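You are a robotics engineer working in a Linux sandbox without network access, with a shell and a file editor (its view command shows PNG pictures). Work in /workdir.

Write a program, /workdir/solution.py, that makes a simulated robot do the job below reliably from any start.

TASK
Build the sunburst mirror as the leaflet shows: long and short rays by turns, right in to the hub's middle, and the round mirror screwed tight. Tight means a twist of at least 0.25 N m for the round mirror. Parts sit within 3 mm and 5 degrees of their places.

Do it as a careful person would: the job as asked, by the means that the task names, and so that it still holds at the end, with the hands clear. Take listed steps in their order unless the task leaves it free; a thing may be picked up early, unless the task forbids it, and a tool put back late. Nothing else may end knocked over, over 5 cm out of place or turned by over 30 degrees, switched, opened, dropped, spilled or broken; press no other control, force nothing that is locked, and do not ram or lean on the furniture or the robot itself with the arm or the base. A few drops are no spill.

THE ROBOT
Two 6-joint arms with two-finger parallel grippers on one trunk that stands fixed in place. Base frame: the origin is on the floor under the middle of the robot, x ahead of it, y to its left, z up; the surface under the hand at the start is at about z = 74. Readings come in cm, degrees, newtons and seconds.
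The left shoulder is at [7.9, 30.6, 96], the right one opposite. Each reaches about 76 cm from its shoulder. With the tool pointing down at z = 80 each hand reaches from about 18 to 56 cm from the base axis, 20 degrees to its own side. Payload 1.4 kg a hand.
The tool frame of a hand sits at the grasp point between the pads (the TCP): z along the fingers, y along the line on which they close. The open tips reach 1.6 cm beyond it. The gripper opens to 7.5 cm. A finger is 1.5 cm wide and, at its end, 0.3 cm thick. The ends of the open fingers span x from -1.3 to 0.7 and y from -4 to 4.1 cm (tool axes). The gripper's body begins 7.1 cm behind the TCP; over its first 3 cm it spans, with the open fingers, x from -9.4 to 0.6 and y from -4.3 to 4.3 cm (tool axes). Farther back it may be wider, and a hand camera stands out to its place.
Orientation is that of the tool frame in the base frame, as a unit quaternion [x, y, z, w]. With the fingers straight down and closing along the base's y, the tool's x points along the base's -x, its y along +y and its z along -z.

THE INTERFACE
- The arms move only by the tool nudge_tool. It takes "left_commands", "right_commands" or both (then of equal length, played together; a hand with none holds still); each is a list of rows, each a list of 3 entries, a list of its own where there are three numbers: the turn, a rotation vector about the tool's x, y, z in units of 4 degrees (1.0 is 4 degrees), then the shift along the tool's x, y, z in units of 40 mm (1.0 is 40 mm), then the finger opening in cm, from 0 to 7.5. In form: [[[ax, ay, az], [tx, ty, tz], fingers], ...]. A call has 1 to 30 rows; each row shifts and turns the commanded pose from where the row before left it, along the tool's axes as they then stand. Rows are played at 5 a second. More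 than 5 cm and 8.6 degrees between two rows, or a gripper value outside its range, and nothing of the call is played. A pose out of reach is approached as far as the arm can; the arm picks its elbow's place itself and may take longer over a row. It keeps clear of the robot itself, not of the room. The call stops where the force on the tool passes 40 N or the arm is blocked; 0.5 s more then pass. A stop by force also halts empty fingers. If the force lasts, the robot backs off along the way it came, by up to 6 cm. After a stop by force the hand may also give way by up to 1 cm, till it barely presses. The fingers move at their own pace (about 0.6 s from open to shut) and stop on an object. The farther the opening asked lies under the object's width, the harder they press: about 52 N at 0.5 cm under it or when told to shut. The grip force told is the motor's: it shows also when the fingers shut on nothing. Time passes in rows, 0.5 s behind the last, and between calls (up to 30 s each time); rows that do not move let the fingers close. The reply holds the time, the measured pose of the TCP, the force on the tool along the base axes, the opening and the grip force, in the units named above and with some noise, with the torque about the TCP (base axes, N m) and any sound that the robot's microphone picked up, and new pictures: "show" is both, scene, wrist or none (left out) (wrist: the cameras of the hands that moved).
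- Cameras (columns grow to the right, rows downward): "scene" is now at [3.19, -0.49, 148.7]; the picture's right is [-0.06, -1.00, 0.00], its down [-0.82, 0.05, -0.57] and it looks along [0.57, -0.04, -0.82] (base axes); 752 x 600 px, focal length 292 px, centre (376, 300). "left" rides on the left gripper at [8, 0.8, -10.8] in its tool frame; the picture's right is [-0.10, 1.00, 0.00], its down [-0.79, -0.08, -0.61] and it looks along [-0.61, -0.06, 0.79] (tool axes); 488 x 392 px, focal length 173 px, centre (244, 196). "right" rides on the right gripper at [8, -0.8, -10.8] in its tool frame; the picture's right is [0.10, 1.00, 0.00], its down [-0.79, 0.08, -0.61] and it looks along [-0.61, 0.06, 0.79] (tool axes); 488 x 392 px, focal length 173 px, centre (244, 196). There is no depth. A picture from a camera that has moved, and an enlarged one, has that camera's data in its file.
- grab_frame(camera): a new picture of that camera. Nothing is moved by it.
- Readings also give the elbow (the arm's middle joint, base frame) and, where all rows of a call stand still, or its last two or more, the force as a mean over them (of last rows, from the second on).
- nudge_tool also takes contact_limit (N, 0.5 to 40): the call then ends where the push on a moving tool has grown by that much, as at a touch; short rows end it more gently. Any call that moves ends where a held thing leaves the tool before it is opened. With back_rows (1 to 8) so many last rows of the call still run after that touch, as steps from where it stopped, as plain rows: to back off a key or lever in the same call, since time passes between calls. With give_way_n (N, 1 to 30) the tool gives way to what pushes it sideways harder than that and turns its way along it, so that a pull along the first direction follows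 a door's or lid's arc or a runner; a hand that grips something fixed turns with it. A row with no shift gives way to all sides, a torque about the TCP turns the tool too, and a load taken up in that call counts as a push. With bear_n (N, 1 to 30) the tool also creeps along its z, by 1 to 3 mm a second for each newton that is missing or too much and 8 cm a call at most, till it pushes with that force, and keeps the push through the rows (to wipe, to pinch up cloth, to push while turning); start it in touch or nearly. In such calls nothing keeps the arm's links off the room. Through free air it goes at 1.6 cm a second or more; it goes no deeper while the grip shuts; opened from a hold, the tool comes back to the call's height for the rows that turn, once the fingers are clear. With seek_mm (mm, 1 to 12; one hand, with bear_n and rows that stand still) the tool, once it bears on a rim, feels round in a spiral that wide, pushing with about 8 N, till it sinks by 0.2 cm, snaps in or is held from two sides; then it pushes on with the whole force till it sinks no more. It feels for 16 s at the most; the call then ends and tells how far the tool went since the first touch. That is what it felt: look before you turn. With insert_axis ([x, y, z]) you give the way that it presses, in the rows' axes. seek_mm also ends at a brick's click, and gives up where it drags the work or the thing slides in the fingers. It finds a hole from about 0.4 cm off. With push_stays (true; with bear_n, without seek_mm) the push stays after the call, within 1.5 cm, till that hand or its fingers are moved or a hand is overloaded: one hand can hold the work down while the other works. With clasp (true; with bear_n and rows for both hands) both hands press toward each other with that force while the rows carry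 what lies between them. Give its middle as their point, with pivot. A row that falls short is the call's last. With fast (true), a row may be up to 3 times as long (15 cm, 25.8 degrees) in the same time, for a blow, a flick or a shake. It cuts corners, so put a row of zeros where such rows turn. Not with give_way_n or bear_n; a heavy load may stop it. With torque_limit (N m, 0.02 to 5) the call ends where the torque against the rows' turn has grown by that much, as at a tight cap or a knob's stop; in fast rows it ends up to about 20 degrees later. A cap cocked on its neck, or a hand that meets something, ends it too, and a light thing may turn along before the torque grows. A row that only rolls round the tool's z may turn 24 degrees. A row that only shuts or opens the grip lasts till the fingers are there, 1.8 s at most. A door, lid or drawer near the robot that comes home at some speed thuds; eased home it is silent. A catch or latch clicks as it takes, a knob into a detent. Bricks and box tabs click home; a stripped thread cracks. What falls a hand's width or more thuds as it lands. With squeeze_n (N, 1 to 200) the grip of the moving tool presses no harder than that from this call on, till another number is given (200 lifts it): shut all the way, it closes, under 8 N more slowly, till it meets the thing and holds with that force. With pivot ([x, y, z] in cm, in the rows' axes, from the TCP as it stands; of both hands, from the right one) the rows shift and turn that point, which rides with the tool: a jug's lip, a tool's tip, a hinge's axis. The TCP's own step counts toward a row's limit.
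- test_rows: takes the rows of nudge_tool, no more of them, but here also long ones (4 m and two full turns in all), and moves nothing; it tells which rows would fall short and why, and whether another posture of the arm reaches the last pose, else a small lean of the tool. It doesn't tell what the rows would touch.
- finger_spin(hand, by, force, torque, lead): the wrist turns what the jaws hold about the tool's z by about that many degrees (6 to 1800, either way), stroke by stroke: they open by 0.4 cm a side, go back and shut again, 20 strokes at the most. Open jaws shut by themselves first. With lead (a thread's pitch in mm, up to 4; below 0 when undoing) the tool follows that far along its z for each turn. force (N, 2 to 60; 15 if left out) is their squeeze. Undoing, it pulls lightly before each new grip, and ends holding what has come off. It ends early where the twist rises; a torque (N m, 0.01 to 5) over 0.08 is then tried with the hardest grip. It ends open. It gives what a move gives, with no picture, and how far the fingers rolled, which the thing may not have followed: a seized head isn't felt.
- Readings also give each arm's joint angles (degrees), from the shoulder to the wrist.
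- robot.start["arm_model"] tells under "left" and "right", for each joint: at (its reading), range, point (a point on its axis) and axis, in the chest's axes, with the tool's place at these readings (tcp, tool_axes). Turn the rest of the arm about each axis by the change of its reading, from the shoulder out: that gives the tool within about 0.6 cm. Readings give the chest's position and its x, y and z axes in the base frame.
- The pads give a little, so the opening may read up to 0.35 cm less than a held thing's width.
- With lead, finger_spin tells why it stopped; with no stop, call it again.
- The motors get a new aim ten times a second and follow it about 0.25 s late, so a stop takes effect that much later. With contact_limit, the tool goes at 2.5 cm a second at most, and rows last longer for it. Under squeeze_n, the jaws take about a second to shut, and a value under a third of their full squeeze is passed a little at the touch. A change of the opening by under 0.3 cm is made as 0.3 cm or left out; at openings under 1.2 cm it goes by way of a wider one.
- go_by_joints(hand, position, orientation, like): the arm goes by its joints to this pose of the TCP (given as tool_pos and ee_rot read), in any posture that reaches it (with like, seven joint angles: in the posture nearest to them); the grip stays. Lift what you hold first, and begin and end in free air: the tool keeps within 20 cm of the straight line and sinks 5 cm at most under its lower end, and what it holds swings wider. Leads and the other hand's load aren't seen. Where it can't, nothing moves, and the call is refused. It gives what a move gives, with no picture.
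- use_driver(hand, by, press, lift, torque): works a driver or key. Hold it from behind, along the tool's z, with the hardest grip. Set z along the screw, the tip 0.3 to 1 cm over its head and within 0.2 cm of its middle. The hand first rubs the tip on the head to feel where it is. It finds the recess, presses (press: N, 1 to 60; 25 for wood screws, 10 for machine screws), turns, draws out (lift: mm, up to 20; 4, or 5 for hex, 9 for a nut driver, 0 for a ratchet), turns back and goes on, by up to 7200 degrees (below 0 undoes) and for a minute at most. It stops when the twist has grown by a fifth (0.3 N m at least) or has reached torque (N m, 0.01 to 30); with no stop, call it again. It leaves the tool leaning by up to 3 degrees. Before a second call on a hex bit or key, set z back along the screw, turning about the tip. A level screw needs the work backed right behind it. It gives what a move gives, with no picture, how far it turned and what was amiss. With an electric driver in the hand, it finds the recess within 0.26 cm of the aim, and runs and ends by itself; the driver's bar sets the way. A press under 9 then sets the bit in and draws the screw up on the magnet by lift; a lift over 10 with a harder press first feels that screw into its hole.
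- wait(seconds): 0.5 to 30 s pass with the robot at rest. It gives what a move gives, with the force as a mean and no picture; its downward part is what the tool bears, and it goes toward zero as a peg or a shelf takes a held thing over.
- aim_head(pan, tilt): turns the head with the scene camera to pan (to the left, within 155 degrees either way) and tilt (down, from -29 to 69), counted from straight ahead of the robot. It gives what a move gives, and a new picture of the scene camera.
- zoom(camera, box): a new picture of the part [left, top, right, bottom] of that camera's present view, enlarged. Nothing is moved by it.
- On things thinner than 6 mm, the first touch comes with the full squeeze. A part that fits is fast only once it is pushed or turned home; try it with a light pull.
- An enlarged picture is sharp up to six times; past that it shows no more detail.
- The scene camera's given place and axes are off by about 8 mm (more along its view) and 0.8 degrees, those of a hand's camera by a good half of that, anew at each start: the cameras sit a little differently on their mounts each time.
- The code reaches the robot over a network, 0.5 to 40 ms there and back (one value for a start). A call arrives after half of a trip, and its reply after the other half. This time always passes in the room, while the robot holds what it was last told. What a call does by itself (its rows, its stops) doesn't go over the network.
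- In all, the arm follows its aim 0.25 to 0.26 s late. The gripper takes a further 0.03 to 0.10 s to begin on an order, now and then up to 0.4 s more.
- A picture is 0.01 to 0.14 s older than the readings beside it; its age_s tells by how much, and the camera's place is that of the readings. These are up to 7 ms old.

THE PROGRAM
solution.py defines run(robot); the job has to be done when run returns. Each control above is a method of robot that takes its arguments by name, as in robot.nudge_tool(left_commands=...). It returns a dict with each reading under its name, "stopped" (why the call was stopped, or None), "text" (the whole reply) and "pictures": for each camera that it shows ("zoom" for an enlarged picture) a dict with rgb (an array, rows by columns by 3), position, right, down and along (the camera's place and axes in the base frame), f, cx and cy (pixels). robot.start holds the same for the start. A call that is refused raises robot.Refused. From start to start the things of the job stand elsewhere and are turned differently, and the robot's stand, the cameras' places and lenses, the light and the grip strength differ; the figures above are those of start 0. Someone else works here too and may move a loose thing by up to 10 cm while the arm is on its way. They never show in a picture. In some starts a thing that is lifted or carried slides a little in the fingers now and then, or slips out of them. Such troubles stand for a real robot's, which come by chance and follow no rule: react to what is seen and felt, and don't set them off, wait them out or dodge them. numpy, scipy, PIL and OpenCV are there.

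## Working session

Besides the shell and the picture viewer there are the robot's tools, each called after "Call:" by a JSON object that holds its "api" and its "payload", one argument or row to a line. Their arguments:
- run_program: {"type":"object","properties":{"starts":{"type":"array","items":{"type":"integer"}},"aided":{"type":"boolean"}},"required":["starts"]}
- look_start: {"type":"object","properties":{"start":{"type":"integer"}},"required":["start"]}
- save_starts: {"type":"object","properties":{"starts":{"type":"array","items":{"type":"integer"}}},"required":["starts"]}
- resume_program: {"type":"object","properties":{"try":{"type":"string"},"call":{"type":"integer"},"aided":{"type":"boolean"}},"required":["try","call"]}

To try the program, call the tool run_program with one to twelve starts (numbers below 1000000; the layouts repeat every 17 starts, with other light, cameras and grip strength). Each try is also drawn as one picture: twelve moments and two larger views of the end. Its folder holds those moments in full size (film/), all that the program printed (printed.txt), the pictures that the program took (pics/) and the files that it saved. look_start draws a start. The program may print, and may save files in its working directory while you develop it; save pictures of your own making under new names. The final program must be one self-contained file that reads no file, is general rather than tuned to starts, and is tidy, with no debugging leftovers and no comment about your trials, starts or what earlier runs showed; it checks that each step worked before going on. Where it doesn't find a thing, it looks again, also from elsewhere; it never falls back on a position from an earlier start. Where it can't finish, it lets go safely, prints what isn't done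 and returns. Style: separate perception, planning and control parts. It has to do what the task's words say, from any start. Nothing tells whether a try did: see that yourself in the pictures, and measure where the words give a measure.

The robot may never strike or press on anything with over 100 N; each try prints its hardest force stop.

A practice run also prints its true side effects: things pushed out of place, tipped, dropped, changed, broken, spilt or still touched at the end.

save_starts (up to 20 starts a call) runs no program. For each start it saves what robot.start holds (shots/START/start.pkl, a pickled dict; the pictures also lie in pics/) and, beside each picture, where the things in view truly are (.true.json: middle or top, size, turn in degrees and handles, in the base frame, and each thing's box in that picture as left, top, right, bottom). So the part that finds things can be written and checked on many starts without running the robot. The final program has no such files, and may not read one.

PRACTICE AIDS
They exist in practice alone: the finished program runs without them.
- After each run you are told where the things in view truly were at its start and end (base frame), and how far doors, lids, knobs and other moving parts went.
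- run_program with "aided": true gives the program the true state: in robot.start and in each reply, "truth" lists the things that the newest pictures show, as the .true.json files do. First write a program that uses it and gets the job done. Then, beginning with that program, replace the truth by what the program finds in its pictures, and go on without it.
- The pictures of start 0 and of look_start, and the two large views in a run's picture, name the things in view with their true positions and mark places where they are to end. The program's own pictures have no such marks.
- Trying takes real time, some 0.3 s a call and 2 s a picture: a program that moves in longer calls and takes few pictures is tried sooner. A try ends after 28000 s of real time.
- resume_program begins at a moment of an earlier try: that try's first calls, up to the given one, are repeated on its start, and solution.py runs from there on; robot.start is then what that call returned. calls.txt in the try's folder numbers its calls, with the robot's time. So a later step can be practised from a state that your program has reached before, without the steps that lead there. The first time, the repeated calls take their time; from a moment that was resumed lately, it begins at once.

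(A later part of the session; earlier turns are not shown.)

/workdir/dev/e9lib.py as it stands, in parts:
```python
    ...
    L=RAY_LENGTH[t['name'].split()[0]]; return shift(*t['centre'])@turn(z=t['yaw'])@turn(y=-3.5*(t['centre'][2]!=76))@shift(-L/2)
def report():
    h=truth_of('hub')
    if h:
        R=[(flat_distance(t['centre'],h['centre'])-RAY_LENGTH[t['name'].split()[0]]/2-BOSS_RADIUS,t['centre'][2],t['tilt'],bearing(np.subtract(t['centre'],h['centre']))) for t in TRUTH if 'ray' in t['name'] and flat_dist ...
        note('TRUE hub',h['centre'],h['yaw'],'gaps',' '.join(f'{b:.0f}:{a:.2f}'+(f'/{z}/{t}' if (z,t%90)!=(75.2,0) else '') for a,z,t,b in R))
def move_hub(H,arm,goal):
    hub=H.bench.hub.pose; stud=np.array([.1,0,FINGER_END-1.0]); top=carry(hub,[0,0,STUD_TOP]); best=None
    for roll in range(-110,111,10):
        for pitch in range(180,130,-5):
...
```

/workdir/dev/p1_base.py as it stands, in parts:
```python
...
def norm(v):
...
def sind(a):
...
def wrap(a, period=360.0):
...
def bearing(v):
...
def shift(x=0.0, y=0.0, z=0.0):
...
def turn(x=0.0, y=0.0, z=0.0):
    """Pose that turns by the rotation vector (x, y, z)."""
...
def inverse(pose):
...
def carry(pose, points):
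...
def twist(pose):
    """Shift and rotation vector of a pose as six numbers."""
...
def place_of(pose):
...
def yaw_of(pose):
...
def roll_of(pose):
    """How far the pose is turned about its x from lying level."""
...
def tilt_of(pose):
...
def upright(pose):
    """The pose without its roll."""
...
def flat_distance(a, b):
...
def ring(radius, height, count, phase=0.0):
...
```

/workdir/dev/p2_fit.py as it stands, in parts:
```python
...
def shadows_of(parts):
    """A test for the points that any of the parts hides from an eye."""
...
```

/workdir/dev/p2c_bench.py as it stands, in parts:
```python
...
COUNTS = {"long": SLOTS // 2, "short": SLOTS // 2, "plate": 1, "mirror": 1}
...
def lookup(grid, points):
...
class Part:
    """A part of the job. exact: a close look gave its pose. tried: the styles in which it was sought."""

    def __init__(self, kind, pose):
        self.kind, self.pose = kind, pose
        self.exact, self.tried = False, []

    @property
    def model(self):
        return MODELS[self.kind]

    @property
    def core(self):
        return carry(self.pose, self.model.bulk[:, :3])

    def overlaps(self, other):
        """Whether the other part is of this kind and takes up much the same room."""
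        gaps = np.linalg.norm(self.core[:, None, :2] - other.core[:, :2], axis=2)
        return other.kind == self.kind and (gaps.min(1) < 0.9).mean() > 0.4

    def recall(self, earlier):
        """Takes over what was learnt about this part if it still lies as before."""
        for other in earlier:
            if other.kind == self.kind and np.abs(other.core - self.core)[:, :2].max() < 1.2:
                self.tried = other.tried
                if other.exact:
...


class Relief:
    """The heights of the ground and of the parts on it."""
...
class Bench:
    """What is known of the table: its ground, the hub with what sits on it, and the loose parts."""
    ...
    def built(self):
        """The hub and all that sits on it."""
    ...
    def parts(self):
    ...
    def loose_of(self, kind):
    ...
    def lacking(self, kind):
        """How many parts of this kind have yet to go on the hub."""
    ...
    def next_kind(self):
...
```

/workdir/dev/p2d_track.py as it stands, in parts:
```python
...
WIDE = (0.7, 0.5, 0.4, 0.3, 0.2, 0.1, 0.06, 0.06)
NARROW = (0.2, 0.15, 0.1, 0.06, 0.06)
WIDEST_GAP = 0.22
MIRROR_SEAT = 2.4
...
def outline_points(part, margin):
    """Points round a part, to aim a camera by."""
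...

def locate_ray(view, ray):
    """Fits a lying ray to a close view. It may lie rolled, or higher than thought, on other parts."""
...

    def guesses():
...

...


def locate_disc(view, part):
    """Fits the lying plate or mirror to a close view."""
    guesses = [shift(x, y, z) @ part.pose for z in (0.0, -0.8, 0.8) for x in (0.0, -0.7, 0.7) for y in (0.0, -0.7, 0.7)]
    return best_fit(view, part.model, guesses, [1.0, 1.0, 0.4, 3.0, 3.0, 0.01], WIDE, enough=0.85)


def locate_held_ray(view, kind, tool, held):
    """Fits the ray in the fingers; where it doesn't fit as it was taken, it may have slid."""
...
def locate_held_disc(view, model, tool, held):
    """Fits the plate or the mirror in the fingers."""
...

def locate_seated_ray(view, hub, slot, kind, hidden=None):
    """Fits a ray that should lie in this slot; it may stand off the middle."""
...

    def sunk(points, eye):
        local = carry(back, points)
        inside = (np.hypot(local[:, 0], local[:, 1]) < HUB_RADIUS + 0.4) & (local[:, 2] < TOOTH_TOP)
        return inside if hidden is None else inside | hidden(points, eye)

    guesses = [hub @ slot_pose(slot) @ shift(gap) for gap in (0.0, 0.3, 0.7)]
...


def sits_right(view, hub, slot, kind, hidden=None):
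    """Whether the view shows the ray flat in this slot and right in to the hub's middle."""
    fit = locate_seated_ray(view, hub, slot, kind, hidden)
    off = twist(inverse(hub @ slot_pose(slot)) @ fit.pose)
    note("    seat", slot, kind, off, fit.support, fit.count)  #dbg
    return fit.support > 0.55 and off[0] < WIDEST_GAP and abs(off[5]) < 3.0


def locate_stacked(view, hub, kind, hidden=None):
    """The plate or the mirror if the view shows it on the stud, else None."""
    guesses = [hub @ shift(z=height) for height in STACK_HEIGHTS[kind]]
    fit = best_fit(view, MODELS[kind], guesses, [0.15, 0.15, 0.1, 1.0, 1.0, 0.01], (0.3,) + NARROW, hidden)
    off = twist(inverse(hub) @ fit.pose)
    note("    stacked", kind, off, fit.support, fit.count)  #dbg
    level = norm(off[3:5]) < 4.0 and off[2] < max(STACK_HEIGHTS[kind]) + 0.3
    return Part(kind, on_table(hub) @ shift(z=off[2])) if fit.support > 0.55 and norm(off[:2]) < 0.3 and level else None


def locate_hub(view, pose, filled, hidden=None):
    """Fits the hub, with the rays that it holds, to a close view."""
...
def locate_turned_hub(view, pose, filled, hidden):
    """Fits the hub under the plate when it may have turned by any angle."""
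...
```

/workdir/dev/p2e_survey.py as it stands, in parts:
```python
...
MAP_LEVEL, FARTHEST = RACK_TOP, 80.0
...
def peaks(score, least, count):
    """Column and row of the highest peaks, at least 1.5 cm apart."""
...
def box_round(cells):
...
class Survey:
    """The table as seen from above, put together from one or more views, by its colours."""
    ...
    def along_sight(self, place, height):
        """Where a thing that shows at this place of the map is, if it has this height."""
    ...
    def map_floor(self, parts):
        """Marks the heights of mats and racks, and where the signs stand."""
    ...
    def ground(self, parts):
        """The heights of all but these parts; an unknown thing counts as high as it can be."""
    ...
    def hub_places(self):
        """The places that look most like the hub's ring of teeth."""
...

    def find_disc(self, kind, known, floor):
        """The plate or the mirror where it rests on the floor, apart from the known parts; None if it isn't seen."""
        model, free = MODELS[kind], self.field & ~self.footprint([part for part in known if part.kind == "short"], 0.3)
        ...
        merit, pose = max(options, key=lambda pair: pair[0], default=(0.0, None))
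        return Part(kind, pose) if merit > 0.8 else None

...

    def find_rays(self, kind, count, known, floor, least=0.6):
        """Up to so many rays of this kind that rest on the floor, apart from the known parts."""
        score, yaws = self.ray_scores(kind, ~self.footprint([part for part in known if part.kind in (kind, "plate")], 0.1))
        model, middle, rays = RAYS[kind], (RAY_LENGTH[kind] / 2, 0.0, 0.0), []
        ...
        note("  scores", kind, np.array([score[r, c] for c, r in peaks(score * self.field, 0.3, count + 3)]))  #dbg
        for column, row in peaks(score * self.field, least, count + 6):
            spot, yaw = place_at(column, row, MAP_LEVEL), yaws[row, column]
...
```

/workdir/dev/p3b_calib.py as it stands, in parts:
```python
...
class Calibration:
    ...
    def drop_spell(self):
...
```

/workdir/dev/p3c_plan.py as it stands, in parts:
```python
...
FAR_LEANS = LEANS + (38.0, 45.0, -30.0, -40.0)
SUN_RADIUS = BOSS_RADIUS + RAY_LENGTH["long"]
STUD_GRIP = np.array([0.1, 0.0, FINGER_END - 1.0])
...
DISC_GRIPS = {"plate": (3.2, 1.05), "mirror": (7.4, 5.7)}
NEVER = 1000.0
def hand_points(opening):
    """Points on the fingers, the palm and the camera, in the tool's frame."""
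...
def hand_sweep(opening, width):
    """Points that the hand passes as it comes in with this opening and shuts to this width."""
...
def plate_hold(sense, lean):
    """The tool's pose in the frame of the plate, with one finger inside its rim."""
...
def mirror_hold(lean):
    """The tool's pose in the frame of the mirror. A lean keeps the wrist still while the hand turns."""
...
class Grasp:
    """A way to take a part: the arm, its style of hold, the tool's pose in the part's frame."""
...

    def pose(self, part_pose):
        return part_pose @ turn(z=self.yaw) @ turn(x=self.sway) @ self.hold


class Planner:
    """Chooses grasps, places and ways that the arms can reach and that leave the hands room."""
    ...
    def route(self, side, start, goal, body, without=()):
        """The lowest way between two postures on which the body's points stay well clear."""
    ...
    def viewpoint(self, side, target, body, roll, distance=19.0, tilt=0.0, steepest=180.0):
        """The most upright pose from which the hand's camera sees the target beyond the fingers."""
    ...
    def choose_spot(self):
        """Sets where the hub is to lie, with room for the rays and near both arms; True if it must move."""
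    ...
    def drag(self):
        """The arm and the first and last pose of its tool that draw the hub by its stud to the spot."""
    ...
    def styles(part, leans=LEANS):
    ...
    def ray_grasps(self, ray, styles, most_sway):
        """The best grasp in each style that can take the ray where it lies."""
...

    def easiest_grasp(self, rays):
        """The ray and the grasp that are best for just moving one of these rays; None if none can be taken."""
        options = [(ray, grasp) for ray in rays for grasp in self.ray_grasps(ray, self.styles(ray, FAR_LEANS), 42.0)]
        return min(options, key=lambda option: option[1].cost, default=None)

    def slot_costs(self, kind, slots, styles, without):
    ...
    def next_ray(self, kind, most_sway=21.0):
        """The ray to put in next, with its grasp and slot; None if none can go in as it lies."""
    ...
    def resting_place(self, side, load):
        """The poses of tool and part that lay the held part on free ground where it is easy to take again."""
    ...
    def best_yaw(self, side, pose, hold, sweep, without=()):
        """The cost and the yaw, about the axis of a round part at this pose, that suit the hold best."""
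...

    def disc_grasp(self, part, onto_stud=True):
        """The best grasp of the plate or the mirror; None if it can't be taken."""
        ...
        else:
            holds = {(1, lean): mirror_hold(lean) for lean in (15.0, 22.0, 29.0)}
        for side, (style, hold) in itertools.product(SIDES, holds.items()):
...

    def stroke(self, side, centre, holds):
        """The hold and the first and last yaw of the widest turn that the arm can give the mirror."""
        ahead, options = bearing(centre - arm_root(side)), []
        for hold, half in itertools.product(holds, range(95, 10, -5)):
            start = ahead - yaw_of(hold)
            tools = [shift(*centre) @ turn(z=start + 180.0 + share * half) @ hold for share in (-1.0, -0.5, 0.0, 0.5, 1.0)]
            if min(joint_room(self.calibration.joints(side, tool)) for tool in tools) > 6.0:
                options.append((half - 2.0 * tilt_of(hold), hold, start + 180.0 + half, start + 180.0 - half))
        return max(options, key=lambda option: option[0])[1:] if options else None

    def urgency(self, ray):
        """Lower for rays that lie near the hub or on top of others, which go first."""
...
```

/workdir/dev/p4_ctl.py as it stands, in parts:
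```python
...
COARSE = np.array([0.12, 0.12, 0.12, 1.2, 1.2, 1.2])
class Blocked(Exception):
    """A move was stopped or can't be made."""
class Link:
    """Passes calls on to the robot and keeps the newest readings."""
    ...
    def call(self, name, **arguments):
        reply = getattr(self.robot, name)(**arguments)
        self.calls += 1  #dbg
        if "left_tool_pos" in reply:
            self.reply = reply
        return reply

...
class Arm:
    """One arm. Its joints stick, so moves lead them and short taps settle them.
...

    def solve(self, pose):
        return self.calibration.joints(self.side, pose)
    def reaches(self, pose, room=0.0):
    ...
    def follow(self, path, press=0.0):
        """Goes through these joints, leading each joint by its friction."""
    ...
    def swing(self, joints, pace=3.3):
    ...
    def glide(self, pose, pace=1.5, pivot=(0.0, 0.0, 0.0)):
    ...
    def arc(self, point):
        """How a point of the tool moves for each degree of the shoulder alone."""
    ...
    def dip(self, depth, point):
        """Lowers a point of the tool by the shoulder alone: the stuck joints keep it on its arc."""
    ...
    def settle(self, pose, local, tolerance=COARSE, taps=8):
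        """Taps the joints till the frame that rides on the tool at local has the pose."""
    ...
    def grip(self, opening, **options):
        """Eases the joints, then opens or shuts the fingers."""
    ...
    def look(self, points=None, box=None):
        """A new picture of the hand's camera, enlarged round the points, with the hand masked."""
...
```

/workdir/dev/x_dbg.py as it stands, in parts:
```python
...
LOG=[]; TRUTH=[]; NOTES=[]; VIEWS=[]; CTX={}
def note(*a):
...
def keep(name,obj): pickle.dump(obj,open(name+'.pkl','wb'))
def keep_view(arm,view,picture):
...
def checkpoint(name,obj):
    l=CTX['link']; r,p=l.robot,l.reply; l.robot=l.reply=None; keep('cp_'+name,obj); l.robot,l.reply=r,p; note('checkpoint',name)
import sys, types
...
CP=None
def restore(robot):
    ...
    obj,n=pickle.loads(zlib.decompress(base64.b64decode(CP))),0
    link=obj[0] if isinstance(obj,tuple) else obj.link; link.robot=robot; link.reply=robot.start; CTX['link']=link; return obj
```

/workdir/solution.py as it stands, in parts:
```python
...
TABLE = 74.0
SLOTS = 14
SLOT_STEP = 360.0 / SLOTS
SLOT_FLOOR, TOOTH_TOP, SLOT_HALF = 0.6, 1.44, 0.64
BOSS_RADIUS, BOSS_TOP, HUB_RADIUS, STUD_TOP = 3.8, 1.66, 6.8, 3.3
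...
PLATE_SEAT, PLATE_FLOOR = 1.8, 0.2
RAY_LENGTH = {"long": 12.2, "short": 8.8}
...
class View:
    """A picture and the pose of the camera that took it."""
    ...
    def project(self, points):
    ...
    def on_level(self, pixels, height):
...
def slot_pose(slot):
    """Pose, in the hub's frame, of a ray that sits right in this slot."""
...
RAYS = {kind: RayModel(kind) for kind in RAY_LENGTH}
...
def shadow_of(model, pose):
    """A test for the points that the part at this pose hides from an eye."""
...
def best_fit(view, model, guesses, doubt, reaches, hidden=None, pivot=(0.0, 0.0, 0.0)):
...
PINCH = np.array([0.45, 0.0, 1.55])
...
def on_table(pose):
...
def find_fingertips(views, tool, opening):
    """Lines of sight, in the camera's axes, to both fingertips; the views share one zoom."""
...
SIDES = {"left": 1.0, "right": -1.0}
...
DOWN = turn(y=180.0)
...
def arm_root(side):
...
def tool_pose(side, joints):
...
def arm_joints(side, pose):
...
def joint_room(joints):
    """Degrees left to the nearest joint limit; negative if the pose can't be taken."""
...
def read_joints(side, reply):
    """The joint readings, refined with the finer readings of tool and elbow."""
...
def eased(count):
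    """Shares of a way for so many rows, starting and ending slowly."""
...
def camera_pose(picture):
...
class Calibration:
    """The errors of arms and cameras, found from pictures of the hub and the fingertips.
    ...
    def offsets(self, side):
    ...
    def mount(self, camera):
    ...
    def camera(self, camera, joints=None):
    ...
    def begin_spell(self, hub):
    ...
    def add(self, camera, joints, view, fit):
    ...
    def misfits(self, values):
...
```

```bash
cd /workdir/dev; python - <<'E'
s=open('p3c_plan.py').read()
a=s.index("    def stroke("); b=s.index("    def urgency(")
s=s[:a]+'''    def stroke(self, side, centre, holds):
        """Which of the holds gives the mirror the widest turn, with its first and last yaw."""
        ahead, options = bearing(centre - arm_root(side)), []
        for hold, half in itertools.product(holds, range(95, 10, -5)):
            tools = [shift(*centre) @ turn(z=ahead + share * half) @ hold for share in (-1.0, -0.5, 0.0, 0.5, 1.0)]
            if min(joint_room(self.calibration.joints(side, tool)) for tool in tools) > 6.0:
                options.append((half - 2.0 * tilt_of(hold), hold, ahead + half, ahead - half))
        return max(options, key=lambda option: option[0])[1:] if options else None

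'''+s[b:]
s=s.replace('''    def pose(self, part_pose):
        return part_pose @ turn(z=self.yaw) @ turn(x=self.sway) @ self.hold''','''    def pose(self, part):
        rest = upright(part.pose) if part.kind in RAYS else part.pose
        return rest @ turn(z=self.yaw) @ turn(x=self.sway) @ self.hold''')
s=s.replace('''holds = {(1, lean): mirror_hold(lean) for lean in (15.0, 22.0, 29.0)}''','''holds = {(1, lean): mirror_hold(lean) for lean in MIRROR_LEANS}''')
s=s.replace('SUN_RADIUS =','MIRROR_LEANS = (15.0, 22.0, 29.0)\nSUN_RADIUS =',1)
s=s.replace('''    def easiest_grasp(self, rays):
        """The ray and the grasp that are best for just moving one of these rays; None if none can be taken."""
        options = [(ray, grasp) for ray in rays for grasp in self.ray_grasps(ray, self.styles(ray, FAR_LEANS), 42.0)]
        return min(options, key=lambda option: option[1].cost, default=None)
''','''    def grasp_again(self, part, grasp):
        """The grasp of the same style that suits the part's new pose; None if there is none."""
        if part.kind not in RAYS:
            return grasp
        return next(iter(self.ray_grasps(part, [grasp.style], max(21.0, abs(grasp.sway) + 7.0))), None)

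    def easiest_grasp(self, parts):
        """The part and the grasp that are best for just moving one of these parts; None if none can be taken."""
        options = [(part, grasp) for part in parts for grasp in (
            self.ray_grasps(part, self.styles(part, FAR_LEANS), 42.0) if part.kind in RAYS else self.disc_grasps(part))]
        return min(options, key=lambda option: option[1].cost, default=None)
''')
a=s.index("    def disc_grasp("); b=s.index("    def stroke(")
s=s[:a]+'''    def disc_grasps(self, part, goal=None):
        """The grasps, best first, that can take the plate or the mirror and bring it to the goal."""
        opening, width = DISC_GRIPS[part.kind]
        sweep, grasps = hand_sweep(opening, width), []
        if part.kind == "plate":
            holds = {(sense, lean): plate_hold(sense, lean) for sense in (1, -1) for lean in (0.0, 12.0, 24.0)}
        else:
            holds = {(1, lean): mirror_hold(lean) for lean in MIRROR_LEANS}
        for side, (style, hold) in itertools.product(SIDES, holds.items()):
            cost, yaw = self.best_yaw(side, part.pose, hold, sweep, [part])
            if cost < NEVER and goal is not None:
                cost += self.best_yaw(side, goal, hold, hand_points(width), [part])[0]
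            cost += (style[1] / 10.0) ** 2 + 3.0 * part.tried.count((side, *style))
            grasps.append(Grasp(side, (side, *style), hold, cost, opening, yaw=yaw))
        return sorted((grasp for grasp in grasps if grasp.cost < NEVER), key=lambda grasp: grasp.cost)

'''+s[b:]
open('p3c_plan.py','w').write(s)

s=open('p2e_survey.py').read()
s=s.replace('''    def find_disc(self''','''    def kind_at(self, pose):
        """The kind of ray whose ball shows where it would be if the ray had this pose; None if neither."""
        for kind, colour in (("short", self.teal), ("long", self.silver)):
            if lookup(colour, self.along_sight(carry(pose, RAYS[kind].ball), MAP_LEVEL) + ring(0.5, 0.0, 6)).mean() > 0.4:
                return kind
        return None

    def find_disc(self''')
s=s.replace('''    def find_rays(self, kind, count, known, floor, least=0.6):
        """Up to so many rays of this kind that rest on the floor, apart from the known parts."""
''','''    def find_rays(self, kind, count, known, floor):
        """Up to so many rays of this kind that rest on the floor, apart from the known parts."""
''').replace("peaks(score * self.field, least, count + 6)","peaks(score * self.field, 0.6, count + 6)")
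s=s.rstrip('\n')+'''

    def find_loose(self, bench):
        """Adds to the bench those of its missing parts that are seen."""
        floor = Relief(self.floor, bench.built()).heights
        for kind in ("plate", "long", "short", "mirror"):
            count = bench.lacking(kind) - len(bench.loose_of(kind))
            if count > 0 and kind in RAYS:
                bench.loose += self.find_rays(kind, count, bench.parts(), floor)
            elif count > 0:
                bench.loose += self.find_discs(kind, bench.parts(), floor)


'''
s=s.replace('''    def find_disc(self, kind, known, floor):
        """The plate or the mirror where it rests on the floor, apart from the known parts; None if it isn't seen."""''','''    def find_discs(self, kind, known, floor):
        """A list of the plate or the mirror where it rests on the floor; empty if it isn't seen."""''').replace("return Part(kind, pose) if merit > 0.8 else None","return [Part(kind, levelled(pose))] if merit > 0.8 else []")
open('p2e_survey.py','w').write(s)

s=open('p2d_track.py').read()
s=s.replace('''def locate_ray(''','''def levelled(pose):
    """The pose of a round part, set level if it is nearly so."""
    return pose if tilt_of(pose) > 4.5 else shift(*place_of(pose))


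def locate_ray(''')
s=s.replace("    return best_fit(view, part.model, guesses, [1.0, 1.0, 0.4, 3.0, 3.0, 0.01], WIDE, enough=0.85)\n","    fit = best_fit(view, part.model, guesses, [1.0, 1.0, 0.4, 3.0, 3.0, 0.01], WIDE, enough=0.85)\n    fit.pose = levelled(fit.pose)\n    return fit\n")
s=s.replace("def sits_right(view, hub, slot, kind, hidden=None):","def sits_right(view, hub, slot, kind, cover=()):").replace("    fit = locate_seated_ray(view, hub, slot, kind, hidden)\n","    fit = locate_seated_ray(view, hub, slot, kind, shadows_of(cover))\n").replace("off[0] < WIDEST_GAP and","off[0] < WIDEST_GAP + 0.08 * len(cover) and")
s=s.replace("def locate_seated_ray(view, hub, slot, kind, hidden=None):","def locate_seated_ray(view, hub, slot, kind, hidden):").replace('''        inside = (np.hypot(local[:, 0], local[:, 1]) < HUB_RADIUS + 0.4) & (local[:, 2] < TOOTH_TOP)
        return inside if hidden is None else inside | hidden(points, eye)
''','''        return (np.hypot(local[:, 0], local[:, 1]) < HUB_RADIUS + 0.4) & (local[:, 2] < TOOTH_TOP) | hidden(points, eye)
''')
s=s.replace("def locate_stacked(view, hub, kind, hidden=None):\n    \"\"\"The plate or the mirror if the view shows it on the stud, else None.\"\"\"","def find_stacked(view, hub, kind):\n    \"\"\"A list of the plate or the mirror if the view shows it on the stud, else an empty one.\"\"\"").replace("(0.3,) + NARROW, hidden)\n    off = twist(inverse(hub) @ fit.pose)","(0.3,) + NARROW)\n    off = twist(inverse(hub) @ fit.pose)")
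s=s.replace("    return Part(kind, on_table(hub) @ shift(z=off[2])) if fit.support > 0.55 and norm(off[:2]) < 0.3 and level else None","    found = fit.support > 0.55 and norm(off[:2]) < 0.3 and level\n    return [Part(kind, shift(*place_of(hub)[:2], TABLE + off[2]))] if found else []")
open('p2d_track.py','w').write(s)

s=open('p4_ctl.py').read()
s=s.replace('''        reply = getattr(self.robot, name)(**arguments)
''','''        try:
            reply = getattr(self.robot, name)(**arguments)
        except self.robot.Refused as refusal:
            raise Blocked(str(refusal)) from refusal
''')
s=s.replace('''    def solve(self, pose):''','''    @property
    def torque(self):
        """The torque on the hand about the upright."""
        return self.link.reply[self.side + "_wrist_torque"][2]

    def solve(self, pose):''')
open('p4_ctl.py','w').write(s)
E
cat > p5_job.py <<'E'
# ---------------------------------------------------------------------------
# Control: moves that all steps share
# ---------------------------------------------------------------------------

SQUARE_GRIP = 1.2
GRIP_WIDTHS = {"long": (0.8, 1.9), "short": (0.8, 1.9), "plate": (0.6, 1.6), "mirror": (5.2, 6.2)}


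class Lost(Exception):
    """A part isn't where it was expected."""


class Hands:
    """Both arms, one at work at a time, and the part that is held, with its pose in the tool's frame."""

    def __init__(self, robot):
        self.link = Link(robot)
        CTX['link'] = self.link  #dbg
        self.calibration = Calibration({
            side: inverse(tool_pose(side, read_joints(side, robot.start))) @ camera_pose(robot.start["pictures"][side])
            for side in SIDES})
        self.arms = {side: Arm(self.link, side, self.calibration) for side in SIDES}
        self.bench = Bench()
        self.planner = Planner(self.calibration, self.bench)
        self.active, self.load = None, None

    @staticmethod
    def rest(side):
        return arm_joints(side, shift(14.0, 57.0 * SIDES[side], 100.0) @ turn(z=75.0 * SIDES[side]) @ DOWN)

    def park(self, arm):
        if np.abs(arm.joints - self.rest(arm.side)).max() > 5.0:
            self.go(arm, self.rest(arm.side))

    def take_arm(self, side):
        for other in self.arms.values():
            if other.side != side:
                self.park(other)
        self.active = self.arms[side]
        return self.active

    def clear(self):
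        """Lays down or lets go what is held, and takes both hands out of the way."""
        arm = self.active
        if self.load and arm.width > GRIP_WIDTHS[self.load.kind][0]:
            arm.glide(shift(z=2.5) @ arm.pose, 1.0)
            self.lay_down(arm)
        elif arm and arm.opening == 0.0:
            self.release(arm)
        for arm in self.arms.values():
            self.park(arm)

    def body(self, arm):
        """Points on the hand and on what it holds."""
        held = [carry(self.load.pose, self.load.model.hull)] if self.load else []
        return np.concatenate([hand_points(max(arm.opening, arm.width))] + held)

    def go(self, arm, joints):
        path = self.planner.route(arm.side, arm.joints, joints, self.body(arm))
        if path is None:
            raise Blocked("no free way")
        arm.follow(path)

    def travel(self, arm, pose):
        joints = arm.solve(pose)
        if joint_room(joints) < -8.0:
            raise Blocked("out of reach")
        self.go(arm, joints)

    def face(self, arm, target, roll, distances=(18.0, 22.0, 27.0)):
        """Brings the hand's camera over the target, with about this roll of the wrist."""
        roll = float(np.clip(roll, -100.0, 100.0))
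        for distance, share in itertools.product(distances, (1.0, 0.6, 0.0)):
            pose = self.planner.viewpoint(arm.side, target, self.body(arm), roll * share, distance)
            if pose is not None:
                return self.travel(arm, pose)
        raise Blocked("no place to look from")

    def hover(self, arm, part, grasp):
        """Goes over the part and finds it with the hand's camera; gives the grasp as it suits then."""
        for _ in range(3):
            arm.opening, above = grasp.opening, grasp.pose(part) @ shift(z=-4.0)
            self.travel(arm, above)
            fit = (locate_ray if part.kind in RAYS else locate_disc)(arm.look(outline_points(part, 1.8)), part)
            note(part.kind, place_of(part.pose), grasp.style, grasp.sway, grasp.yaw, grasp.opening, grasp.cost, twist(inverse(part.pose) @ fit.pose), fit.support, fit.count)  #dbg
            part.exact = fit.support > 0.55 and fit.count >= 25
            if not part.exact:
                raise Lost(f"a {NAMES[part.kind]} isn't where it was seen")
            part.pose = fit.pose
            grasp = self.planner.grasp_again(part, grasp)
            if grasp is None:
                raise Blocked(f"a {NAMES[part.kind]} can't be taken as planned")
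            off = twist(inverse(above) @ grasp.pose(part) @ shift(z=-4.0))
            if norm(off[:3]) < 1.3 and norm(off[3:]) < 12.0:
                return grasp
        raise Lost(f"a {NAMES[part.kind]} doesn't stay where it is seen")

    def pick(self, part, grasp):
        arm = self.take_arm(grasp.side)
        part.tried.append(grasp.style)
        grasp = self.hover(arm, part, grasp)
        arm.opening, pose = grasp.opening, grasp.pose(part)
        arm.glide(pose @ shift(z=-2.5), 1.0)
        arm.glide(pose, 1.0)
        arm.settle(pose @ shift(*PINCH), shift(*PINCH), COARSE * (1.0 if part.kind in RAYS else 0.7))
        arm.grip(0.0)
        note("  width", arm.width, twist(inverse(pose) @ arm.pose), grasp.sway, grasp.opening, grasp.cost)  #dbg
        held = inverse(grasp.hold)
        if part.kind in RAYS:
            slid = twist(grasp.hold @ inverse(arm.pose) @ part.pose)[:3] * [1, 0, 1]
            roll = wrap(roll_of(part.pose) - grasp.sway, 90.0) if arm.width > SQUARE_GRIP else 0.0
            held = held @ shift(*slid) @ turn(x=roll)
        least, most = GRIP_WIDTHS[part.kind]
        part.exact = False
        if not least < arm.width < most:
            raise Lost(f"the fingers missed a {NAMES[part.kind]}")
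        self.bench.loose.remove(part)
        self.load = Part(part.kind, held)
        arm.glide(arm.pose @ shift(z=-2.5), 1.0)
        self.check_load(arm)
        return arm

    def check_load(self, arm):
        if arm.width < GRIP_WIDTHS[self.load.kind][0]:
            raise Lost(f"a {NAMES[self.load.kind]} slipped from the fingers")

    def release(self, arm, spare=1.3):
        """Opens the fingers by so much and draws the hand back along them."""
        arm.grip(min(arm.width + spare, 7.4))
        self.load = None
        arm.glide(arm.pose @ shift(z=-3.0), 1.5)

    def lay_down(self, arm):
        """Lays the held part on free ground."""
        kind, place = self.load.kind, self.planner.resting_place(arm.side, self.load)
        if place is None:
            raise Blocked(f"no room to lay a {NAMES[kind]} down")
        tool, pose = place
        note("  lay", kind, twist(pose), tilt_of(tool))  #dbg
        self.travel(arm, shift(z=2.5) @ tool)
        self.check_load(arm)
        arm.glide(tool, 0.8)
        self.release(arm, 1.5)
        self.bench.loose.append(Part(kind, pose))

    def move_aside(self, parts):
        """Lays one of these parts where it is out of the way and easy to take."""
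        choice = self.planner.easiest_grasp(parts)
        if choice is None:
            raise Blocked(f"a {NAMES[parts[0].kind]} lies where it can't be taken")
        self.lay_down(self.pick(*choice))


E
cat > p5b_look.py <<'E'
# ---------------------------------------------------------------------------
# Control: looking over the table
# ---------------------------------------------------------------------------

TILES = [np.array([[x, middle + y, MAP_LEVEL] for x in (16.0, 78.0) for y in (-21.0, 21.0)]) for middle in (42.0, 0.0, -42.0)]
CALIBRATION_VIEWS = ((165.0, 0.0, 0.0, 25.0), (175.0, 0.0, -100.0, 19.0), (180.0, 15.0, -55.0, 22.0), (180.0, 0.0, 0.0, 17.0),
                     (180.0, -15.0, 55.0, 22.0), (175.0, 0.0, 100.0, 19.0), (160.0, -12.0, 75.0, 20.0), (160.0, 12.0, -75.0, 20.0))


class Lookout:
    """Brings the bench and the calibration up to date."""

    def __init__(self, hands):
        self.hands, self.bench, self.calibration = hands, hands.bench, hands.calibration
        self.calibrated_at = {}

    def aim_head(self):
        picture = self.hands.link.call("aim_head", pan=0.0, tilt=58.0)["pictures"]["scene"]
        self.calibration.told["scene"] = camera_pose(picture)

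    def view(self, points=None):
        """A new picture of the head's camera, enlarged round the points."""
        link, pose = self.hands.link, self.calibration.camera("scene")
        picture = link.picture("scene", None if points is None else link.box_round("scene", pose, points))
        keep_view(None, View(picture, pose), picture)  #dbg
        return View(picture, pose)

    def find_hub(self, survey, plates):
        """A close view of the hub and the hub's pose in it; it may lie under the plate."""
        bench = self.bench
        last = bench.hub.pose if bench.hub else shift(z=TABLE)
        facing = turn(z=yaw_of(last))
        if plates and bench.filled and flat_distance(place_of(plates[0].pose), place_of(last)) < 14.0:
            view = self.view(carry(last, ring(SUN_RADIUS + 1.5, 1.0, 12)))
            fits = [locate_turned_hub(view, shift(*place_of(pose)[:2], TABLE) @ facing, bench.filled, shadows_of(plates))
                    for pose in (plates[0].pose, last)]
            fit = max(fits, key=lambda fit: fit.support)
            note("  hub under plate", twist(fit.pose), fit.support, fit.count)  #dbg
            if fit.support > 0.6:
                return view, fit.pose
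        for place in survey.hub_places():
            view, guess = self.view(place + ring(SUN_RADIUS + 1.5, 1.0, 12)), shift(*place) @ facing
            fit = find_hub(view, guess, 1.5, bench.filled) or find_hub(view, guess, 1.5, {}, 0.45)
            if fit is not None:
                note("  hub", twist(fit.pose), fit.support, fit.count)  #dbg
                return view, fit.pose
        raise Lost("the hub isn't seen")

    def survey(self):
        """Finds the hub, what sits right on it, the loose parts and the ground."""
        bench = self.bench
        survey = Survey([self.view()] + [self.view(tile) for tile in TILES])
        plates = survey.find_discs("plate", [], Relief(survey.floor, bench.built()[:1 + len(bench.filled)]).heights)
        view, hub = self.find_hub(survey, plates)
        plate = find_stacked(view, hub, "plate")
        mirror = find_stacked(view, hub, "mirror") if plate else []
        bench.hub = Part("hub", shift(*view.on_level(view.project(place_of(hub)), TABLE)) @ turn(z=yaw_of(hub)))
        kinds = {slot: survey.kind_at(hub @ slot_pose(slot)) for slot in range(SLOTS)}
        bench.filled = {slot: kind for slot, kind in kinds.items() if kind and sits_right(view, hub, slot, kind, plate)}
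        earlier, complete = bench.loose, mirror or len(bench.filled) == SLOTS
        bench.stacked, bench.loose = (plate + mirror, []) if complete else ([], plate)
        survey.find_loose(bench)
        survey.map_floor(bench.parts())
        bench.table, bench.floor, bench.ground = survey.table, survey.floor, survey.ground(bench.parts())
        if not mirror:
            self.search(survey)
        for part in bench.loose:
            part.recall(earlier)
        note("SURVEY", len(bench.filled), [p.kind for p in bench.stacked], {k: len(bench.loose_of(k)) for k in COUNTS}); audit(bench)  #dbg

    def search(self, survey):
        """Looks with the hands' cameras if no part of the kind that comes next has been seen."""
        bench, hands = self.bench, self.hands
        for side, (x, y) in itertools.product(SIDES, ((40.0, 12.0), (58.0, 30.0), (35.0, 50.0))):
            kind = bench.next_kind()
            if kind is None or bench.loose_of(kind):
                return
            arm = hands.take_arm(side)
            hands.face(arm, np.array([x, y * SIDES[side], TABLE]), 0.0, (30.0, 36.0))
            Survey([arm.look()], survey).find_loose(bench)

    def uncalibrated(self):
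        """The arms that haven't looked at the hub near where it lies now."""
        place = place_of(self.bench.hub.pose)
        return [side for side in SIDES if side not in self.calibrated_at or flat_distance(self.calibrated_at[side], place) > 5.0]

    def sight_hub(self, guess):
        view = self.view(carry(guess, ring(HUB_RADIUS + 3.0, 1.0, 12)))
        return view, find_hub(view, guess, 2.0, self.bench.filled)

    def calibrate(self, side):
        """Finds the errors of an arm and its camera by looking at the hub from several postures."""
        hands, calibration, bench = self.hands, self.calibration, self.bench
        first_view, first = self.sight_hub(bench.hub.pose)
        if first is None:
            raise Lost("the hub isn't seen")
        arm, known = hands.take_arm(side), len(calibration.sightings)
        calibration.begin_spell(on_table(first.pose))
        calibration.add("scene", None, first_view, first)
        calibration.solve()
        self.circle_hub(arm)
        hands.park(arm)
        last_view, last = self.sight_hub(calibration.hub())
        if last is None or norm(twist(inverse(first.pose) @ first_view.pose @ inverse(last_view.pose) @ last.pose)[:2]) > 0.4:
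            calibration.drop_spell()
            calibration.solve()
            raise Lost("the hub was moved")
        if len(calibration.sightings) < known + 4:
            raise Lost("the hub isn't seen from the hand")
        note("offsets", side, calibration.offsets(side), calibration.values[calibration.BASES[side]], calibration.values[calibration.MOUNTS[side]], calibration.values[calibration.MOUNTS["scene"]], "hub", twist(calibration.hub()), "rms", calibration.misfits(calibration.values).std())  #dbg
        bench.hub.pose = calibration.hub()
        self.calibrated_at[side] = place_of(bench.hub.pose)

    def circle_hub(self, arm):
        hands, calibration, views, radius = self.hands, self.calibration, [], 4.0
        size = View(hands.link.lenses[arm.side], np.eye(4)).size
        arm.opening = 7.5
        for steepest, tilt, roll, distance in CALIBRATION_VIEWS:
            pose = hands.planner.viewpoint(arm.side, place_of(calibration.hub()), hands.body(arm), roll, distance, tilt, steepest)
            if pose is None:
                continue
            hands.travel(arm, pose)
            views.append(arm.look(box=(np.tile(size, 2) * [0.25, 0.025, 0.75, 0.525]).tolist()))
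            fit = find_hub(views[-1], calibration.hub(), radius, self.bench.filled)
            note("  cal", arm.side, tilt_of(pose), fit and (twist(inverse(calibration.hub()) @ fit.pose), round(fit.support, 2), fit.count))  #dbg
            if fit is not None:
                calibration.add(arm.side, arm.joints, views[-1], fit)
                calibration.solve()
                radius = 2.0
        tips = find_fingertips(views, views[0].pose @ inverse(calibration.mount(arm.side)), arm.width) if len(views) > 3 else None
        note("  tips", tips is not None)  #dbg
        if tips is not None:
            calibration.tips[arm.side] = tips, arm.width
            calibration.solve()


E
cat > p6_work.py <<'E'
# ---------------------------------------------------------------------------
# Control: the steps of the job
# ---------------------------------------------------------------------------

SLOT_DEPTH = TOOTH_TOP - SLOT_FLOOR
ENTRY = SLOT_DEPTH - 0.1
SNUG, TIGHT = 0.2, 0.55


class Step:
    def __init__(self, hands):
        self.hands, self.bench, self.planner = hands, hands.bench, hands.planner


class HubStep(Step):
    """Draws the hub by its stud to where the rays have room."""

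    def run(self):
        hub, plan = self.bench.hub, self.planner.drag()
        if plan is None:
            raise Blocked("the hub's stud is out of reach")
        side, first, last = plan
        arm = self.hands.take_arm(side)
        arm.opening = 3.0
        self.hands.travel(arm, shift(z=3.5) @ first)
        fit = locate_hub(arm.look(outline_points(hub, 1.5)), hub.pose, self.bench.filled)
        error = place_of(fit.pose) - place_of(hub.pose)
        note("drag", side, tilt_of(first), error, fit.support, fit.count)  #dbg
        if fit.support < 0.55 or norm(error) > 1.8:
            raise Lost("the hub isn't where it was seen")
        first, last = shift(*error) @ first, shift(z=error[2]) @ last
        arm.glide(first, 1.0)
        arm.settle(first @ shift(*STUD_GRIP), shift(*STUD_GRIP))
        arm.grip(0.0)
        if not 0.35 < arm.width < 1.1:
            raise Lost("the fingers missed the hub's stud")
        lead = np.zeros(3)
        for _ in range(4):
            arm.glide(shift(*lead) @ last, 1.0, STUD_GRIP)
            short = (carry(last, STUD_GRIP) - carry(arm.pose, STUD_GRIP)) * [1, 1, 0]
            note("  short", arm.width, short)  #dbg
            if not 0.3 < norm(short) < 3.0:
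                break
            lead += short
        self.hands.release(arm, 2.2)
        hub.pose = shift(*self.planner.spot) @ turn(z=yaw_of(hub.pose))


class RayStep(Step):
    """Puts the rays of one kind into their slots."""

    def run(self, kind):
        for _ in range(2 * SLOTS):
            rays = self.bench.loose_of(kind)
            if not rays:
                return
            choice = self.planner.next_ray(kind)
            if choice is None:
                self.hands.move_aside(rays)
                continue
            ray, grasp, slot = choice
            note("SLOT", slot, kind, bearing(carry(self.bench.hub.pose @ slot_pose(slot), [1, 0, 0]) - place_of(self.bench.hub.pose)))  #dbg
            arm = self.hands.pick(ray, grasp)
            if arm.width > SQUARE_GRIP:
                self.hands.lay_down(arm)
                continue
            self.planner.tried.append((grasp.style, slot))
            self.insert(arm, slot)
            self.check(arm, slot)

    def sight(self, arm, seat, slot, held, blind):
        """Finds the held ray and the hub in one picture, and gives the hub's pose."""
        load = self.hands.load
        self.hands.check_load(arm)
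        near = carry(seat @ turn(z=slot * SLOT_STEP), ring(7.5 if blind else 6.0, 1.0, 8) + [1.5, 0.0, 0.0])
        view = arm.look(np.concatenate([near, outline_points(Part(load.kind, arm.pose @ held), 0.8)]))
        ray = locate_held_ray(view, load.kind, arm.pose, held)
        hub = (follow_hub if blind else locate_hub)(view, seat, self.bench.filled, shadow_of(load.model, ray.pose))
        note("   held", twist(inverse(held) @ inverse(arm.pose) @ ray.pose), ray.support, ray.count, "hub", twist(inverse(seat) @ hub.pose), hub.support, hub.count)  #dbg
        if hub.support < 0.5 or hub.count < 15 or ray.support < 0.5:
            raise Lost("the hub or the held ray isn't seen")
        load.pose = inverse(arm.pose) @ ray.pose
        return hub.pose

    def insert(self, arm, slot):
        """Lines the ray up over its slot, lowers it short of the middle, then pushes it in."""
        load, hub = self.hands.load, self.bench.hub
        held, seat, blind = load.pose, hub.pose, load.pose[0, 0] > 0

        def goal(gap, rise):
            return seat @ slot_pose(slot) @ shift(gap, 0.0, rise) @ inverse(load.pose)

        if blind:
            self.hands.face(arm, place_of(seat), arm.solve(goal(0.0, 0.0))[5])
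        else:
            self.hands.travel(arm, goal(0.45, SLOT_DEPTH + 1.5))
        seat = self.sight(arm, seat, slot, held, False)
        held, hub.pose = load.pose, on_table(seat)
        if blind:
            self.hands.travel(arm, goal(0.45, SLOT_DEPTH + 1.5))
        for _ in range(12):
            place, end = seat @ slot_pose(slot), carry(load.pose, [1.2, 0.0, 0.0])
            off = twist(inverse(place) @ arm.pose @ load.pose)
            if off[2] < SLOT_DEPTH - 0.35:
                break
            if not arm.reaches(goal(0.5, ENTRY), -1.0) or abs(load.pose[2, 1] * load.pose[2, 2]) > 0.2:
                raise Blocked("a ray has slid too far in the fingers")
            slant = arm.arc(end) @ place[:3, :3]
            slant /= slant[2]
            entry = off[:3] - slant * (off[2] - ENTRY)
            note("     off", off, entry)  #dbg
            if off[2] < ENTRY + 0.6 and abs(entry[1] + 1.3 * sind(off[5])) < 0.08 and abs(off[5]) < 1.5 and 0.25 < entry[0] < 0.8:
                arm.dip(off[2] - 0.15, end)
            else:
                pose = shift(*place[:3, :3] @ slant * 0.3) @ goal(0.5, ENTRY)
                if off[2] > ENTRY + 0.9:
                    arm.glide(shift(z=0.1) @ pose, 0.8)
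                arm.settle(pose @ load.pose @ shift(1.2), load.pose @ shift(1.2), [0.15, 0.04, 0.12, 1.2, 1.0, 0.7])
            seat = self.sight(arm, seat, slot, held, blind)
        else:
            raise Blocked("a ray won't go into its slot")
        for beyond in (0.3, 0.45):
            note("     in", off)  #dbg
            arm.glide(goal(-beyond, 0.1), 0.3)
            off = twist(inverse(seat @ slot_pose(slot)) @ arm.pose @ load.pose)
            if off[0] < 0.22:
                break
        note("     end", off)  #dbg
        self.bench.filled[slot] = load.kind
        self.hands.release(arm, 1.1)

    def check(self, arm, slot):
        """Looks whether the ray sits in its slot."""
        hub, kind = self.bench.hub, self.bench.filled[slot]
        self.hands.face(arm, place_of(hub.pose @ slot_pose(slot)), arm.joints[5])
        view = arm.look(np.concatenate([outline_points(hub, 0.5), outline_points(Part(kind, hub.pose @ slot_pose(slot)), 1.0)]))
        seat = locate_hub(view, hub.pose, self.bench.filled)
        note("   check", twist(inverse(hub.pose) @ seat.pose), seat.support); report()  #dbg
        if seat.support < 0.55 or not sits_right(view, seat.pose, slot, kind):
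            raise Lost("a ray doesn't sit right in its slot")
        hub.pose = on_table(seat.pose)


class DiscStep(Step):
    """What the plate and the mirror share: both go over the stud."""

    def take(self, kind):
        part = self.bench.loose_of(kind)[0]
        grasps = self.planner.disc_grasps(part, self.bench.hub.pose @ shift(z=STUD_TOP))
        if not grasps:
            raise Blocked(f"the {NAMES[kind]} lies where it can't be taken")
        return self.hands.pick(part, grasps[0])

    def sight(self, arm, seat, held, blind):
        """Finds the held part and the hub in one picture, and gives the hub's pose."""
        load = self.hands.load
        self.hands.check_load(arm)
        view = arm.look(np.concatenate([carry(seat, ring(11.0, 1.8, 12)), outline_points(Part(load.kind, arm.pose @ held), 0.8)]))
        disc = locate_held_disc(view, load.model, arm.pose, held)
        covers = [Part(load.kind, disc.pose)] + [Part("plate", seat @ shift(z=PLATE_SEAT))] * len(self.bench.stacked)
        hub = (follow_hub if blind else locate_hub)(view, seat, self.bench.filled, shadows_of(covers))
        note("   held", twist(inverse(held) @ inverse(arm.pose) @ disc.pose), disc.support, disc.count, "hub", twist(inverse(seat) @ hub.pose), hub.support, hub.count)  #dbg
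        if hub.support < 0.5 or hub.count < 15 or disc.support < 0.5:
            raise Lost(f"the hub or the held {NAMES[load.kind]} isn't seen")
        load.pose = inverse(arm.pose) @ disc.pose
        return hub.pose

    def goal(self, seat, yaw, height):
        """The tool's pose that has the held part at this height over the hub."""
        return seat @ shift(z=height) @ turn(z=yaw - yaw_of(seat)) @ inverse(self.hands.load.pose)

    def thread(self, arm, yaw):
        """Lines the held part up over the stud and lowers it till the stud is in its hole."""
        load, seat = self.hands.load, self.bench.hub.pose
        self.hands.travel(arm, self.goal(seat, yaw, STUD_TOP + 1.5))
        seat = self.sight(arm, seat, load.pose, False)
        held = load.pose
        for _ in range(12):
            end = place_of(load.pose)
            off = carry(inverse(seat) @ arm.pose, end) - [0.0, 0.0, STUD_TOP]
            slant = arm.arc(end) @ seat[:3, :3]
            slant /= slant[2]
            entry = off - slant * (off[2] + 0.1)
            note("     off", off, entry, tilt_of(inverse(seat) @ arm.pose @ load.pose))  #dbg
            if off[2] < -0.25:
                return seat
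            if not arm.reaches(self.goal(seat, yaw, STUD_TOP), -1.0):
                raise Blocked(f"the {NAMES[load.kind]} has slid too far in the fingers")
            if off[2] < 0.5 and norm(entry[:2]) < 0.1:
                arm.dip(off[2] + 0.5, end)
            else:
                pose = shift(*seat[:3, :3] @ slant * 0.35) @ self.goal(seat, yaw, STUD_TOP - 0.1)
                if off[2] > 0.9:
                    arm.glide(shift(z=0.1) @ pose, 0.8)
                arm.settle(pose @ load.pose, load.pose, [0.05, 0.05, 0.12, 1.0, 1.0, 3.0])
            seat = self.sight(arm, seat, held, True)
        raise Blocked(f"the {NAMES[load.kind]} won't go over the stud")


class PlateStep(DiscStep):
    """Lays the plate over the stud onto the rays."""

    def run(self):
        arm = self.take("plate")
        top = shift(*carry(self.bench.hub.pose, [0.0, 0.0, STUD_TOP]))
        yaw = self.planner.best_yaw(arm.side, top, inverse(self.hands.load.pose), hand_points(arm.width))[1]
        seat = self.thread(arm, yaw)
        arm.glide(self.goal(seat, yaw, PLATE_SEAT + 0.05), 0.3)
        self.bench.stacked = [Part("plate", on_table(seat) @ shift(z=PLATE_SEAT))]
        self.hands.release(arm, 1.5)


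class MirrorStep(DiscStep):
    """Sets the mirror on the stud and screws it down, pressing so that the hub stays put."""

    def run(self):
        arm = self.take("mirror") if self.bench.lacking("mirror") else self.hands.take_arm("left")
        if self.hands.load:
            self.set_on(arm)
        hold, first, last = self.plan_stroke(arm, [mirror_hold(lean) for lean in MIRROR_LEANS])
        if arm.opening < 7.0 or flat_distance(place_of(arm.pose), place_of(self.bench.hub.pose)) > 3.0:
            arm.opening = 7.4
            self.hands.travel(arm, shift(z=3.0) @ self.axis(first) @ hold)
            self.sight_stack(arm)
            arm.glide(self.axis(first) @ hold, 1.0)
        for _ in range(40):
            self.sight_stack(arm)
            self.clasp(arm, hold, first)
            yaw, torque = self.screw(arm, hold, first, last)
            arm.grip(7.4, squeeze_n=200.0)
            if torque > SNUG and self.sight_stack(arm) > MIRROR_SEAT + 0.25:
                self.unscrew(arm, hold, yaw, first)
            elif torque >= TIGHT or torque > TIGHT - 0.15 and yaw < first - 150.0:
                self.bench.tight = True
                return arm.glide(arm.pose @ shift(z=-3.0), 1.5)
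            else:
                self.wind(arm, hold, yaw, first)
        raise Blocked("the mirror doesn't get tight")

    def plan_stroke(self, arm, holds):
        stroke = self.planner.stroke(arm.side, carry(self.bench.hub.pose, [0.0, 0.0, STUD_TOP]), holds)
        if stroke is None:
            raise Blocked("the hand can't turn over the hub")
        return stroke

    def axis(self, yaw):
        return self.bench.stacked[-1].pose @ turn(z=yaw)

    def set_on(self, arm):
        """Sets the held mirror on the stud, gives it a first turn and lets go."""
        _, first, last = self.plan_stroke(arm, [inverse(self.hands.load.pose)])
        seat = self.thread(arm, first)
        hold, self.hands.load = inverse(self.hands.load.pose), None
        self.bench.stacked.append(Part("mirror", shift(*place_of(seat)[:2], (arm.pose @ inverse(hold))[2, 3])))
        self.wind(arm, hold, first, last, 4.0)
        arm.grip(7.4)
        self.wind(arm, hold, last, first)

    def sight_stack(self, arm):
        """Finds the mirror and the hub, and gives how high the mirror stands on the hub."""
        hub, (plate, mirror) = self.bench.hub, self.bench.stacked
        view = arm.look(carry(mirror.pose, ring(11.0, 0.0, 12)))
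        disc = locate_disc(view, mirror)
        guess = shift(*place_of(disc.pose)[:2], TABLE) @ turn(z=yaw_of(hub.pose))
        covers = [Part("mirror", disc.pose), Part("plate", guess @ shift(z=PLATE_SEAT))]
        seat = locate_turned_hub(view, guess, self.bench.filled, shadows_of(covers))
        off = twist(inverse(seat.pose) @ disc.pose)
        note("   see", off[:5], disc.support, "hub", twist(seat.pose), seat.support)  #dbg
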